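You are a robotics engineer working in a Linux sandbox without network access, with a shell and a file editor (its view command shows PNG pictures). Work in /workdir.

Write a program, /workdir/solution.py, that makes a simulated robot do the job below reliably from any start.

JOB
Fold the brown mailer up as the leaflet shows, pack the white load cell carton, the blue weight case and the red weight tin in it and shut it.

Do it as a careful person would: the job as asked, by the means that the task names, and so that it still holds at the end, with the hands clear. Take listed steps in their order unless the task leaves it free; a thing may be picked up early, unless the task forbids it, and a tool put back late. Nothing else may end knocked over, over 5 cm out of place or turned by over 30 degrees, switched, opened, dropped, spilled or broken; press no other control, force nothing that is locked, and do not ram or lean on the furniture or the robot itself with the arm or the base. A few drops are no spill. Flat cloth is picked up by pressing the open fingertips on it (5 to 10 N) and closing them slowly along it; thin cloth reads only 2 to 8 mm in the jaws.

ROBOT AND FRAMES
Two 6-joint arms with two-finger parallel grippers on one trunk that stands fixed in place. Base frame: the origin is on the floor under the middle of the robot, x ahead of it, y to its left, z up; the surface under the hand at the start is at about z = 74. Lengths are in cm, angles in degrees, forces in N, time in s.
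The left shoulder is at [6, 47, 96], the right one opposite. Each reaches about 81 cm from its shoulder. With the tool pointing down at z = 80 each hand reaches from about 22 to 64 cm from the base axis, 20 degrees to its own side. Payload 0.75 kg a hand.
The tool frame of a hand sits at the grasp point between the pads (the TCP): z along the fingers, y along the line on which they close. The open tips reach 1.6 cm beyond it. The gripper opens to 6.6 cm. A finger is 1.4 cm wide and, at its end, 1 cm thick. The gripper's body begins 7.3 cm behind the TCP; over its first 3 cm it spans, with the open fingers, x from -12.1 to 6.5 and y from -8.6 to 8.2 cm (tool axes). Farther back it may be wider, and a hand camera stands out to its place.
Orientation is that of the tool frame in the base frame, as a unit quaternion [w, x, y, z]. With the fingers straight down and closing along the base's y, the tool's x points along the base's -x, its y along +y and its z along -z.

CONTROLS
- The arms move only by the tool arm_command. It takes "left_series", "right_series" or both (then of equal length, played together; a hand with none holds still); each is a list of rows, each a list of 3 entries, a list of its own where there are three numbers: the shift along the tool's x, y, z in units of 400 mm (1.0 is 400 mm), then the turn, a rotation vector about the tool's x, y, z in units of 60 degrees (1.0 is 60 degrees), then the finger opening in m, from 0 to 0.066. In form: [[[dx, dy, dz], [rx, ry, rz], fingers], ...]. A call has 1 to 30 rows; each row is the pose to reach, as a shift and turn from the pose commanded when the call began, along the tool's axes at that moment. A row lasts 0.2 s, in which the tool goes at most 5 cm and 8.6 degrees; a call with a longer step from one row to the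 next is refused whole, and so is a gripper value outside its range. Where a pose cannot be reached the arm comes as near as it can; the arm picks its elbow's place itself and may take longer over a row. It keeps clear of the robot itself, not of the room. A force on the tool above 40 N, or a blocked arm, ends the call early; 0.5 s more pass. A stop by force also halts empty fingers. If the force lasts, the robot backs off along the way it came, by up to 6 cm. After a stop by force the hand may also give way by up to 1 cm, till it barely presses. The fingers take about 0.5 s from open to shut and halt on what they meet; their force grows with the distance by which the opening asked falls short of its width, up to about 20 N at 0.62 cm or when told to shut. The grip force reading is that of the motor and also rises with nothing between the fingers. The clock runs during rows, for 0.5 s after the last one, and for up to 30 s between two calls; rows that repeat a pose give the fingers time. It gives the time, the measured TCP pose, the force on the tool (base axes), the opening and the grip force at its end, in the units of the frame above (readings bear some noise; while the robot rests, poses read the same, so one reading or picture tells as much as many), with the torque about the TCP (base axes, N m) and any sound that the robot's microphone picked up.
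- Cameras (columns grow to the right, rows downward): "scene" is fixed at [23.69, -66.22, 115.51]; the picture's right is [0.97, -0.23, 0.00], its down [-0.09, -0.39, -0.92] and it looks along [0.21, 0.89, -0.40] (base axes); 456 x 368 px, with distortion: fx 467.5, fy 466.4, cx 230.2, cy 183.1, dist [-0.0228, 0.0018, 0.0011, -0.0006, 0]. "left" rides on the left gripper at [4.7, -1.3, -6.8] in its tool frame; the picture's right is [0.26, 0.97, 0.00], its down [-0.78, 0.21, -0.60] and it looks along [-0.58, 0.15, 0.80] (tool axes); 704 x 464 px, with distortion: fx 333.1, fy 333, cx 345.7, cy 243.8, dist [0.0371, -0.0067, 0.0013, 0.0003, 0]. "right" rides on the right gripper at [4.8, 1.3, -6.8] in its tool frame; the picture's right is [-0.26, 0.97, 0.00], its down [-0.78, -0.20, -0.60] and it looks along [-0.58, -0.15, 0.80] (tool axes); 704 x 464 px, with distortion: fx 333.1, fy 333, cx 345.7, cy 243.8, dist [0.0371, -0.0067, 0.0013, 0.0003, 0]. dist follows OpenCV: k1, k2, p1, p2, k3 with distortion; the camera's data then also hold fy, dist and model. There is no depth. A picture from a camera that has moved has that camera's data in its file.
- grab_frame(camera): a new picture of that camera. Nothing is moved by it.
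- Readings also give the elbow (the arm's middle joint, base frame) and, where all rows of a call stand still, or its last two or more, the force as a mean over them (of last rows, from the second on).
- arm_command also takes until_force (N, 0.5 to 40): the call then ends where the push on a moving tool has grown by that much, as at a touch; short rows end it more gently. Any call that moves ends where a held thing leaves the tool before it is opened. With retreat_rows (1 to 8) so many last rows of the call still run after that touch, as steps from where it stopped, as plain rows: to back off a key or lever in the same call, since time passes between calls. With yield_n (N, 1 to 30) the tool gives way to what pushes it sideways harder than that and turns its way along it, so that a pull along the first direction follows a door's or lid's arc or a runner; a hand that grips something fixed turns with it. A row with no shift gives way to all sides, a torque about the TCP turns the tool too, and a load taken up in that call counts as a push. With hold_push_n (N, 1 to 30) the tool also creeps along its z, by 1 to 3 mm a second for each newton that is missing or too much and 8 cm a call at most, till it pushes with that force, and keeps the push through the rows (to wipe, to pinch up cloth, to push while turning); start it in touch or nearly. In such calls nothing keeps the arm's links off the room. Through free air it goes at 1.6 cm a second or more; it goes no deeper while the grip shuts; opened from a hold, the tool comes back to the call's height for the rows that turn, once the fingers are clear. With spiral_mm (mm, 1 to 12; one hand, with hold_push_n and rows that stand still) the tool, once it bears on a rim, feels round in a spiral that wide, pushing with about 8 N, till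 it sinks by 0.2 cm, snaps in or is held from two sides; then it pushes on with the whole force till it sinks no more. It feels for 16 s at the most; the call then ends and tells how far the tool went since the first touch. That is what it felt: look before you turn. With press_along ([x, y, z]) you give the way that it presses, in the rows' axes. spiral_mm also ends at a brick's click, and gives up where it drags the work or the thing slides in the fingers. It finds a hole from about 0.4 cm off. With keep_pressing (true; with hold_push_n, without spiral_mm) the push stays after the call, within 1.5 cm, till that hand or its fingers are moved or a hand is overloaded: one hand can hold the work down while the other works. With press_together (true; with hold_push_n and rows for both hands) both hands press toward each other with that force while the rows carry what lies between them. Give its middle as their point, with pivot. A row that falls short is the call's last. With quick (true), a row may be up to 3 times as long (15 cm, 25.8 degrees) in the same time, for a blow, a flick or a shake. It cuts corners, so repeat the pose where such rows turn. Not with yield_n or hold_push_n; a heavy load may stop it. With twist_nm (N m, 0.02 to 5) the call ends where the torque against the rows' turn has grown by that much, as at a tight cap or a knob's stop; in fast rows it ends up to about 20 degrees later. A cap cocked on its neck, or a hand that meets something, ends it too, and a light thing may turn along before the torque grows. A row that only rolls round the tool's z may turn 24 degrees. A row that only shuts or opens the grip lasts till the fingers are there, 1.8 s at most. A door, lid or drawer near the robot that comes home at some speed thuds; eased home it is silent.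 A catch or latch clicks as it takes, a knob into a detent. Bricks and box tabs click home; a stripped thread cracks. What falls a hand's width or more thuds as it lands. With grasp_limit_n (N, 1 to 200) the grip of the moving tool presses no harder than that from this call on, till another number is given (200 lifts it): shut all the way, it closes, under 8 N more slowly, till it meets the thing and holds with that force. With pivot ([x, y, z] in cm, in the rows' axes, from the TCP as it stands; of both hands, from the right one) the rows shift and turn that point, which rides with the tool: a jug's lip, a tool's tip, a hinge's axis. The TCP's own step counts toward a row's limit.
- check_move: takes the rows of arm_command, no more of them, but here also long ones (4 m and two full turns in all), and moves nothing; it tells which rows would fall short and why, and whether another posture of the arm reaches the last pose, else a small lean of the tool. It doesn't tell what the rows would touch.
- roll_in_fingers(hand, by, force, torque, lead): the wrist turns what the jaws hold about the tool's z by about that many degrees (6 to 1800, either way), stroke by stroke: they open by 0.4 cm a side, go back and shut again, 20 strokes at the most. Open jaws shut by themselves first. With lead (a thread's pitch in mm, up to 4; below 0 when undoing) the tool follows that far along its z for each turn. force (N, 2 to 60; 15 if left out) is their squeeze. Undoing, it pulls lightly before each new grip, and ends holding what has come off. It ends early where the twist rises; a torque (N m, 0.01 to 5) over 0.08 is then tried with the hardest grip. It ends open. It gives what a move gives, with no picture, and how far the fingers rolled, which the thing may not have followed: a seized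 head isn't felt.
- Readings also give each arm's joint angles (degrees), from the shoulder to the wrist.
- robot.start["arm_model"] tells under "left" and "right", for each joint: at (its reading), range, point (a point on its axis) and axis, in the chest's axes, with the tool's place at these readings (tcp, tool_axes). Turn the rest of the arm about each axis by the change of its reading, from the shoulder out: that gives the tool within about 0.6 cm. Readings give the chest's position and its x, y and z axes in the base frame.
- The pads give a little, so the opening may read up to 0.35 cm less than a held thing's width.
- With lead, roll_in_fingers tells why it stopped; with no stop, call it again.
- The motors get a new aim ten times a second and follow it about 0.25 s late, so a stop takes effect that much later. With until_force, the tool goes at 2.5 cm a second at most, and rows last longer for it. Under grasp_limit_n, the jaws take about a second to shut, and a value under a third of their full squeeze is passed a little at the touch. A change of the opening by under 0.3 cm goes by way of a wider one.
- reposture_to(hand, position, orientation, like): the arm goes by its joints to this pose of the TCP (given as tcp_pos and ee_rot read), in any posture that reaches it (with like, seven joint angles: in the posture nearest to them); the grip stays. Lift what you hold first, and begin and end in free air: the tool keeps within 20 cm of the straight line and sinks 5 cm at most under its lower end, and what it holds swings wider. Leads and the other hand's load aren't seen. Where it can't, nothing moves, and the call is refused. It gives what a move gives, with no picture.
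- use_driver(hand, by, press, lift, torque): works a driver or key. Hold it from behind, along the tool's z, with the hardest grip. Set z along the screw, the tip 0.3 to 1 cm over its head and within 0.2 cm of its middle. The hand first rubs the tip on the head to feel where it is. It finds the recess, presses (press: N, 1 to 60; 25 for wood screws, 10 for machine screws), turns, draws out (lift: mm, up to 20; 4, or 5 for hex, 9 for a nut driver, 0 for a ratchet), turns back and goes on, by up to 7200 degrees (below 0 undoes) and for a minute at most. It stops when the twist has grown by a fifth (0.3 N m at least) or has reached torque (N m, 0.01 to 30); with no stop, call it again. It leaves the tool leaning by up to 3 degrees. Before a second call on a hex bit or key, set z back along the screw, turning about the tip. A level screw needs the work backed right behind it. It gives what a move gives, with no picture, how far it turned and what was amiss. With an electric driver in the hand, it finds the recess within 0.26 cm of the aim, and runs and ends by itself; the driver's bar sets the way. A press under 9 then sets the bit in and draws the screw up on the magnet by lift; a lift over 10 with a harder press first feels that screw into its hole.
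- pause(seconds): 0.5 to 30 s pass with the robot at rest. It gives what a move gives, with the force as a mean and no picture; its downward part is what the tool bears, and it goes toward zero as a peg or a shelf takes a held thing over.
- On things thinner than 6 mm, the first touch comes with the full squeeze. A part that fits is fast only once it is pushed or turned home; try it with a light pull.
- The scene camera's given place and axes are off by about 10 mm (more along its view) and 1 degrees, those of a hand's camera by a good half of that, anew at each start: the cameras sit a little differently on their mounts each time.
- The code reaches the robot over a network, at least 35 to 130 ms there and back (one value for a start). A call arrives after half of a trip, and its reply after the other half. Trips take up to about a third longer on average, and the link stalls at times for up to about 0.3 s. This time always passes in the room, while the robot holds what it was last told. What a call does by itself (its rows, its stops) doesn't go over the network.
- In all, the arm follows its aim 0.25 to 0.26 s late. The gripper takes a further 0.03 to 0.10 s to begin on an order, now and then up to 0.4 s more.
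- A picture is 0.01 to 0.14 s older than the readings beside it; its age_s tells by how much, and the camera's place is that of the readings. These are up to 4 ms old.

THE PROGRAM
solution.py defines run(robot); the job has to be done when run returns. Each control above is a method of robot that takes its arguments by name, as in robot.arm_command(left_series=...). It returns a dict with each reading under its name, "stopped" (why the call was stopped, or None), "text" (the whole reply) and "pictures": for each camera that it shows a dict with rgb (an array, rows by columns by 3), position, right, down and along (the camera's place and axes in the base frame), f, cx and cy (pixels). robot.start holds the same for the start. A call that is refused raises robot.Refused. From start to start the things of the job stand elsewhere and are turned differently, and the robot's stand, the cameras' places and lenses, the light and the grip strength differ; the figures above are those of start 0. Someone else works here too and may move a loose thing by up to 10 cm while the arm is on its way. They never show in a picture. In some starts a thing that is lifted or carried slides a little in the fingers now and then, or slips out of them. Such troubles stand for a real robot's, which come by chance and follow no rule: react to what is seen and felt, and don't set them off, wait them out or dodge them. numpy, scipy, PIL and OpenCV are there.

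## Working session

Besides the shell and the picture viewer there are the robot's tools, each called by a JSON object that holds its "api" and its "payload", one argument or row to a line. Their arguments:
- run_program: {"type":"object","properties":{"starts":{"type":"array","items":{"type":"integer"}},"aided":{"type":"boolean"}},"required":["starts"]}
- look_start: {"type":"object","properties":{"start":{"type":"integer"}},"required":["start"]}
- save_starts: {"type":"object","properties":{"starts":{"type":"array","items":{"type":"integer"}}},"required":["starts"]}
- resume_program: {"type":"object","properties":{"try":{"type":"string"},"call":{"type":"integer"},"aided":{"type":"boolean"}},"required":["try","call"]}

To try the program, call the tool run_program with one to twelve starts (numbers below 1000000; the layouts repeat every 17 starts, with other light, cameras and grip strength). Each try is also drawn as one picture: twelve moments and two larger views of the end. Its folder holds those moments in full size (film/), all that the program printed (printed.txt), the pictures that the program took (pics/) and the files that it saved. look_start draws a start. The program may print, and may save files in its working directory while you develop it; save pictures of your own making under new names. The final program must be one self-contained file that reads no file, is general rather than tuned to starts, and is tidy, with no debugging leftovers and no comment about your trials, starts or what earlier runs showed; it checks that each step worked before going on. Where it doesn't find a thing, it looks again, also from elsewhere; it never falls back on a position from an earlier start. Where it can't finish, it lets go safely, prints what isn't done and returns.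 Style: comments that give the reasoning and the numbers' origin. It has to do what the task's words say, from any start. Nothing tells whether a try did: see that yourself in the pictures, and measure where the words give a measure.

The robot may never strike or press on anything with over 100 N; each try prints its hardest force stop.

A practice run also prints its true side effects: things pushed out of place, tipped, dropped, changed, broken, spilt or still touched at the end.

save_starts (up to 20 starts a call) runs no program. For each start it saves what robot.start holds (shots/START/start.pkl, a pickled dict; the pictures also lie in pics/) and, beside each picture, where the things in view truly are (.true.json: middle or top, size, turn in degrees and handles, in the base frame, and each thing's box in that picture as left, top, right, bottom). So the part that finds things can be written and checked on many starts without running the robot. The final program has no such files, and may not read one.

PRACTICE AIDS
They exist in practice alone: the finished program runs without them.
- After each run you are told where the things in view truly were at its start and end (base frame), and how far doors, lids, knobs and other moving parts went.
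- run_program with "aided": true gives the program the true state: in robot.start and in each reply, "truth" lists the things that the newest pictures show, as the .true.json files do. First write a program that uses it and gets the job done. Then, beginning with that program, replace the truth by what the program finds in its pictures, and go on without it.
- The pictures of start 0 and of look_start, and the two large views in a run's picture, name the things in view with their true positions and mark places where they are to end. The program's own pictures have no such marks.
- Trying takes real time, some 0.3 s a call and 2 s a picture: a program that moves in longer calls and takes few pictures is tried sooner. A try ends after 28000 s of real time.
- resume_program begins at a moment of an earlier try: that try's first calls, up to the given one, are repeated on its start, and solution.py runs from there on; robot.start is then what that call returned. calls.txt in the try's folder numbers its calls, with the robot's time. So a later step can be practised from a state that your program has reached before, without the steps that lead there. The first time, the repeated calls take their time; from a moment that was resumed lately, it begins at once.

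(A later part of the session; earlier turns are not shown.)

{"api": "resume_program", "payload": {
  "try": "runs/058_start4",
  "call": 298,
  "aided": true
}}

```text
start 4: the program ran to its end; ended at 1154 s after 210 calls; force stops 0; side effects: none; picture: runs/062_start4/film.png
truly, at the start (base frame, cm): brown mailer middle [34.8, 8.3, 74.1], turned -77.0 degrees; white load cell carton middle [52.6, -9.3, 74.8], turned 161.0 degrees; brown mailer inside top [35.2, 8.4, 74.3], turned -77.0 degrees; blue weight case middle [61.7, -8.8, 74.8], turned 97.0 degrees; red weight tin middle [54.4, -17.0, 74.8], turned -71.0 degrees; brown mailer left back ear middle [40.5, 20.9, 74.1], turned to 0.0 degrees (shut 90.0, open 0.0); brown mailer left outer wall middle [32.1, 19.8, 74.1], turned to -0.0 degrees (shut 90.0, open 0.0); brown mailer left wall top middle [31.4, 22.9, 74.1], turned to 0.0 degrees (shut 90.0, open 0.0); brown mailer back wall middle [43.1, 10.3, 74.1], turned to -0.0 degrees (shut 90.0, open 0.0); brown mailer left inner wall middle [30.6, 26.0, 74.1], turned to 0.0 degrees (shut 90.0, open 0.0); brown mailer left lid wing middle [49.1, 21.8, 74.1], turned to 0.0 degrees (shut 90.0, open 0.0); blue spacer middle [36.5, -29.0, 74.6], turned -86.0 degrees; brown mailer left front ear middle [24.1, 17.1, 74.1], turned to -0.0 degrees (shut 90.0, open 0.0); thumb nut middle [44.0, -29.0, 74.7], turned 0.0 degrees; brown mailer lid middle [51.3, 12.2, 74.1], turned to -0.0 degrees (shut 90.0, open 0.0); brown mailer right inner wall middle [38.9, -9.4, 74.1], turned to 0.0 degrees (shut 90.0, open 0.0)
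truly, at the end (base frame, cm): brown mailer middle [33.7, -0.8, 74.1], turned -91.0 degrees; white load cell carton middle [34.2, 2.6, 75.1], turned 179.0 degrees; brown mailer inside top [34.1, -0.8, 74.3], turned -91.0 degrees; blue weight case middle [61.7, -8.8, 74.8], turned 97.0 degrees; red weight tin middle [54.4, -17.0, 74.8], turned -71.0 degrees; brown mailer left lid wing middle [44.1, 8.9, 83.6], turned to 10.8 degrees (shut 90.0, open 0.0); brown mailer tuck flap middle [50.6, -1.0, 88.1], turned to 0.0 degrees (shut 90.0, open 0.0); brown mailer right lid wing middle [44.2, -10.7, 83.3], turned to -0.8 degrees (shut 90.0, open 0.0); brown mailer left wall top middle [33.8, 7.7, 80.0], turned to 82.6 degrees (shut 90.0, open 0.0); brown mailer lid middle [44.2, -0.9, 83.3], turned to -48.1 degrees (shut 90.0, open 0.0); brown mailer left back ear middle [37.2, 7.7, 77.1], turned to 89.5 degrees (shut 90.0, open 0.0); brown mailer left inner wall middle [33.8, 7.4, 77.2], turned to 96.6 degrees (shut 90.0, open 0.0); brown mailer left outer wall middle [33.8, 8.1, 77.1], turned to 89.5 degrees (shut 90.0, open 0.0); brown mailer left front ear middle [30.5, 7.8, 77.0], turned to 89.5 degrees (shut 90.0, open 0.0); brown mailer back wall middle [39.6, -0.8, 77.1], turned to 85.3 degrees (shut 90.0, open 0.0); brown mailer front wall middle [27.9, -0.7, 77.0], turned to 87.4 degrees (shut 90.0, open 0.0)
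truly, parts that move: brown mailer left back ear turns from 90 (shut) to 0 (open) degrees: 0 at the start, 0 to 99.2 on the way, 89.5 at the end; brown mailer left outer wall turns from 90 (shut) to 0 (open) degrees: -0 at the start, -0 to 91.1 on the way, 89.5 at the end; brown mailer left wall top turns from 90 (shut) to 0 (open) degrees: 0 at the start, 0 to 93.3 on the way, 82.6 at the end; brown mailer back wall turns from 90 (shut) to 0 (open) degrees: -0 at the start, -0 to 85.3 on the way, 85.3 at the end; brown mailer left inner wall turns from 90 (shut) to 0 (open) degrees: 0 at the start, -0.1 to 108.3 on the way, 96.6 at the end; brown mailer left lid wing turns from 90 (shut) to 0 (open) degrees: 0 at the start, 0 to 10.8 on the way, 10.8 at the end; brown mailer left front ear turns from 90 (shut) to 0 (open) degrees: -0 at the start, -0 to 103.1 on the way, 89.5 at the end; brown mailer lid turns from 90 (shut) to 0 (open) degrees: -0 at the start, -48.1 to -0 on the way, -48.1 at the end
"solution.py", line 1952, in pursue
    raise GiveUp(f'could not {aim}')
<run_path>.GiveUp: could not pack the blue weight case

real 664 pic time 46
```

```bash
cd /workdir; cat runs/062*/log.txt | cut -c1-170
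```

```text
   touch r rise -0.11 e [-0.3 -0.2 -0. ] Fz 15
   !! 328 ['row 3 (right hand): left; the comm']
 785 latch    r [-0.4 -8.1  1.7] e [-0.4 -0.1 -0.5] F [5 8 1] g 2.1 o [-4  5 14] dM [ 0.  -0.6  1. ] 0 Louter=0 Ltop=-0 Linner=-0 Rinner~72 Rtop=83 Router=90
   !! 333 ['heard: click, click']
 787 latch    r [-0.2 -8.7  0.9] e [-0.2 -0.2 -0.1] F [-2 -1 22] g 0.9 o [-3  4 12] dM [ 0.2 -0.5  2. ] 0 Louter=1 Ltop=-0 Linner=-0 Rinner~72 Rtop=81 Router=90
 788 latch    r [-0.2 -8.7  0.3] e [-0.2 -0.3 -0.8] F [-8 -9  2] g 1.3 o [-5  6 16] dM [ 0.1 -0.6  2. ] 0 Louter=1 Ltop=-0 Linner=-0 Rinner~72 Rtop=82 Router=90
 789 latch    r [-0.1 -8.1  1. ] e [-0.1 -0.3 -0.4] F [-8 -9  2] g 2.4 o [-3  6 16] dM [ 0.1 -0.6  2. ] 0 Louter=1 Ltop=-0 Linner=-0 Rinner~72 Rtop=82 Router=90
 791 latch    r [ 0.  -7.9  8.1] e [ 0.  -0.2 -0.3] F [ 2  1 -4] g 2.4 o [-4  5 16] dM [ 0.1 -0.5  2. ] 0 Louter=0 Ltop=-0 Linner~-0 Rinner~72 Rtop=82 Router=90
 793 press_   r [ 0.2 -8.5  8.1] e [ 0.2 -0.1  0.1] F [ 9 10 -2] g 0.0 o [-2  4 15] dM [ 0.1 -0.5  2. ] 0 Louter=0 Ltop=-0 Linner~-0 Rinner~72 Rtop=82 Router=90
 794 press_   r [ 0.1 -8.6  6.4] e [ 0.1 -0.2 -0.2] F [-1 -1  2] g 0.0 o [-3  6 15] dM [ 0.1 -0.5  2. ] 0 Louter=0 Ltop=-0 Linner~-0 Rinner~72 Rtop=82 Router=90
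 796 press_   r [-0.  -8.6  6. ] e [-0.  -0.2 -0.1] F [ 0  1 17] g 0.0 o [-1  4 12] dM [ 0.1 -0.5  2. ] 0 Louter=0 Ltop=-0 Linner~-0 Rinner~72 Rtop=82 Router=90
 797 press_   r [ 0.  -8.6  6. ] e [ 0.  -0.2 -0.1] F [ 3  4 24] g 0.0 o [-2  4 13] dM [ 0.1 -0.5  2. ] 0 Louter=0 Ltop=-0 Linner~-0 Rinner~72 Rtop=83 Router=90
 798 press_   r [-0.  -8.4 10.1] e [-0.  0.  0.] F [ 2  1 -3] g 0.0 o [-4  6 15] dM [ 0.1 -0.5  2. ] 0 Louter=0 Ltop=-0 Linner~-0 Rinner~72 Rtop=83 Router=90
   815 #350 look rrrr [0.82, 0.79, 0.77, 0.79] [0.1 0.1 0.1] [42.6  5.7  2.3] [-0.   0.4  0.3] Lfear 94/78 Router 89(0)/90 Rtop 64(10) Rinner 98(12)/96
   835 #358 look l [0.73] [0.1 0.1 0.2] [42.7  5.3  2.9] [0.2 0.2 0.9] 
   touch l rise -0.12 e [-0.   0.2  0. ] Fz 11
   !! 389 ['row 3 (left hand): left; the comma']
 888 latch    l [0.2 7.9 2.3] e [ 0.2 -0.1  0.1] F [ 3 -3 17] g 2.1 o [-7 -9 10] dM [-0.1 -0.2 -1.9] 0 Louter=89 Ltop=93 Linner=69 Rinner=97 Rtop=84 Router=90
 889 latch    l [0.2 7.9 2.3] e [ 0.2 -0.6  1.3] F [-4  3 34] g 1.9 o [-5 -8 10] dM [-0.1 -0.2 -1.9] 0 Louter=90 Ltop=88 Linner=76 Rinner=97 Rtop=84 Router=90
 890 latch    l [0.2 8.  2.3] e [ 0.2 -0.5  1.6] F [-12  10  36] g 1.9 o [-6 -8  9] dM [-0.  -0.2 -1.9] 0 Louter=90 Ltop=87 Linner=77 Rinner=97 Rtop=84 Router=90
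 892 latch    l [0.2 8.  2.3] e [ 0.2 -0.3  1.2] F [-8  8  4] g 1.9 o [-5 -8 12] dM [-0.  -0.2 -2.9] 0 Louter=90 Ltop=86 Linner=78 Rinner=97 Rtop=84 Router=90
 893 latch    l [0.4 7.9 1.6] e [0.4 0.2 0.2] F [-6  7  5] g 2.4 o [-5 -9 10] dM [-0.  -0.2 -2.9] 0 Louter=89 Ltop=89 Linner=75 Rinner=97 Rtop=84 Router=90
 895 latch    l [0.2 7.9 8.3] e [ 0.2  0.2 -0.1] F [ 1 -1 -3] g 2.4 o [-2 -4  9] dM [-0.2  0.1 -1.9] 0 Louter=52 Ltop=54 Linner=43 Rinner=97 Rtop=84 Router=90
 897 press_   l [-0.   8.2  8.1] e [-0.  -0.2  0.1] F [ 7 -7 -3] g 0.0 o [-4 -4  9] dM [-0.2  0.1 -1.9] 0 Louter=48 Ltop=56 Linner=44 Rinner=97 Rtop=84 Router=90
 898 press_   l [0.  8.2 6.6] e [ 0.  -0.2  0. ] F [ 0 -1  3] g 0.0 o [-3 -3  9] dM [-0.2  0.1 -1.9] 0 Louter=40 Ltop=66 Linner=52 Rinner=97 Rtop=84 Router=90
 900 press_   l [-0.   8.3  6.2] e [-0.  -0.1  0.1] F [ 0 -1 15] g 0.0 o [-2 -3  9] dM [-0.2  0.1 -1.9] 0 Louter=38 Ltop=68 Linner=55 Rinner=97 Rtop=84 Router=90
 901 press_   l [-0.   8.2  6.1] e [-0.  -0.2  0. ] F [ 1 -2 20] g 0.0 o [-2 -4  9] dM [-0.2  0.1 -1.9] 0 Louter=40 Ltop=65 Linner=58 Rinner=97 Rtop=84 Router=90
 902 press_   l [ 0.   8.4 10.2] e [ 0.  -0.   0.1] F [ 1 -1 -4] g 0.0 o [-2 -4 10] dM [-0.2  0.1 -1.9] 0 Louter=42 Ltop=54 Linner=43 Rinner=97 Rtop=84 Router=90
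   906 #405 look l [0.83] [0.1 0.1 0.2] [43.1  5.2  2. ] [0.1 0.2 1. ] Lfear 95/88 Louter 42(3) Ltop 46(10) Linner 48(12)
 937 latch    l [-0.3  7.7  2.1] e [-0.3 -0.3 -0.1] F [ 2 -5 13] g 2.0 o [1 3 8] dM [ 0.1 -0.4 -1. ] 0 Louter=89 Ltop=88 Linner=76 Rinner=97 Rtop=84 Router=90
 939 latch    l [-0.2  8.2  1.2] e [-0.2 -0.3  0.2] F [ 3 -7 11] g 1.1 o [3 8 1] dM [ 0.1 -0.5 -1. ] 0 Louter=90 Ltop=70 Linner=108 Rinner=97 Rtop=84 Router=90
   !! 423 ['heard: click, click']
 940 latch    l [-0.5  8.3  0.3] e [-0.5 -0.2 -0.4] F [ 3 -4 17] g 0.9 o [3 3 8] dM [-0.  -0.5 -1. ] 0 Louter=90 Ltop=82 Linner=98 Rinner=97 Rtop=84 Router=90
 941 latch    l [-0.3  8.3  1. ] e [-0.3 -0.  -0.1] F [ 4 -5 -3] g 1.3 o [ 0  0 10] dM [ 0.  -0.5 -1. ] 0 Louter=90 Ltop=82 Linner=97 Rinner=97 Rtop=84 Router=90
 942 latch    l [0.2 7.9 1.4] e [0.2 0.1 0. ] F [-5  6  1] g 2.4 o [ 0  2 10] dM [ 0.  -0.5 -1. ] 0 Louter=90 Ltop=82 Linner=97 Rinner=97 Rtop=84 Router=90
 944 latch    l [0.2 7.9 8.5] e [0.2 0.1 0.1] F [-1  0 -4] g 2.4 o [ 1  1 10] dM [ 0.  -0.5 -1. ] 0 Louter=90 Ltop=82 Linner=97 Rinner=97 Rtop=84 Router=90
 945 press_   l [0.1 8.5 8. ] e [0.1 0.1 0. ] F [ 7 -7 -3] g 0.0 o [0 2 8] dM [ 0.  -0.5 -1. ] 0 Louter=90 Ltop=82 Linner=97 Rinner=97 Rtop=84 Router=90
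 946 press_   l [-0.1  8.6  6.4] e [-0.1  0.2 -0.2] F [-2  0  3] g 0.0 o [1 1 9] dM [ 0.  -0.5 -1. ] 0 Louter=90 Ltop=82 Linner=97 Rinner=97 Rtop=84 Router=90
 948 press_   l [-0.1  8.5  5.9] e [-0.1  0.1 -0.2] F [ 0 -1 18] g 0.0 o [2 2 9] dM [ 0.  -0.5 -1. ] 0 Louter=90 Ltop=82 Linner=97 Rinner=97 Rtop=84 Router=90
 949 press_   l [-0.1  8.5  5.9] e [-0.1  0.1 -0.2] F [ 3 -3 21] g 0.0 o [1 1 9] dM [ 0.  -0.5 -1. ] 0 Louter=90 Ltop=82 Linner=97 Rinner=97 Rtop=84 Router=90
 950 press_   l [ 0.1  8.4 10. ] e [ 0.1  0.  -0.1] F [ 0 -1 -4] g 0.0 o [-1  1 11] dM [ 0.  -0.5 -1. ] 0 Louter=90 Ltop=83 Linner=97 Rinner=97 Rtop=84 Router=90
   967 #439 look llll [0.74, 0.72, 0.77, 0.76] [0.1 0.1 0.1] [42.6  5.9  1.5] [0.  0.4 0.5] Louter 90(11) Ltop 59(9) Linner 98(12)/97
CKPT sides 439 t 967 pics 13 cpu 39
   995 #451 look r [0.88] [0.1 0.1 0.2] [33.7 -0.8  0.2] [0.  0.1 1.2] lid -50(2)/-48
CKPT place_box 451 t 995 pics 14 cpu 42
   carry white right lean 0 w 3.4 [ 57.4 -23.2 179.7] -> [34.1  2.8] -180
   found  [ 34.1   2.8 179.4] err[-0.1  0.2] blue [61
  1035 #469 look l [0.9] [0.1 0.1 0.2] [34.  -0.8  0.2] [0.3 0.  1.2] 
While trying to pack the blue weight case: there is no way to move the blue weight case aside.
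   found  [61.8 -8.3 97.8] err[0.1 0.5] red [ 54.7 -1
  1053 #475 look r [0.83] [0.1 0.1 0.2] [33.9 -0.6  0.2] [0.2 0.2 1.2] 
While trying to pack the blue weight case: there is no way to move the blue weight case aside.
   found  [61.7 -8.2 97.8] err[0.  0.6] red [ 54.7 -1
  1068 #480 look r [0.94] [0.1 0.1 0.2] [33.7 -0.5  0.1] [0.  0.3 1.1] 
While trying to pack the blue weight case: there is no way to move the blue weight case aside.
   found  [61.8 -8.2 97.8] err[0.1 0.6] red [ 54.7 -1
  1083 #485 look r [0.91] [0.1 0.1 0.2] [33.9 -0.6  0.2] [0.2 0.2 1.2] 
While trying to pack the blue weight case: there is no way to move the blue weight case aside.
   found  [61.8 -8.3 98.5] err[0.1 0.5] red [ 54.7 -1
  1097 #490 look l [0.92] [0.1 0.1 0.2] [33.9 -0.7 -0.1] [0.2 0.1 0.9] 
While trying to pack the blue weight case: there is no way to move the blue weight case aside.
   found  [61.7 -8.2 97.9] err[0.  0.6] red [ 54.7 -1
  1115 #496 look l [0.87] [0.1 0.1 0.2] [33.9 -0.8 -0. ] [ 0.2 -0.   1. ] 
While trying to pack the blue weight case: there is no way to move the blue weight case aside.
   found  [61.7 -8.2 98.4] err[0.  0.6] red [ 54.7 -1
  1135 #502 look r [0.88] [0.1 0.1 0.2] [33.8 -0.5 -0.1] [0.1 0.3 0.9] 
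While trying to pack the blue weight case: there is no way to move the blue weight case aside.
   found  [61.7 -8.3 97.9] err[0.  0.5] red [ 54.7 -1
  1154 #508 look l [0.81] [0.1 0.1 0.2] [33.9 -0.7 -0. ] [0.2 0.1 1. ] 
Traceback (most recent call last):
  File "solution.py", line 2132, in stages
    getattr(w,name)()
    ~~~~~~~~~~~~~~~^^
  File "solution.py", line 2028, in pack_all
    self.pursue(f'pack the {item.name}', lambda: self.packed(item),
    ~~~~~~~~~~~^^^^^^^^^^^^^^^^^^^^^^^^^^^^^^^^^^^^^^^^^^^^^^^^^^^^
  File "solution.py", line 1952, in pursue
    raise GiveUp(f'could not {aim}')
<run_path>.GiveUp: could not pack the blue weight case

real 664 pic time 46
```

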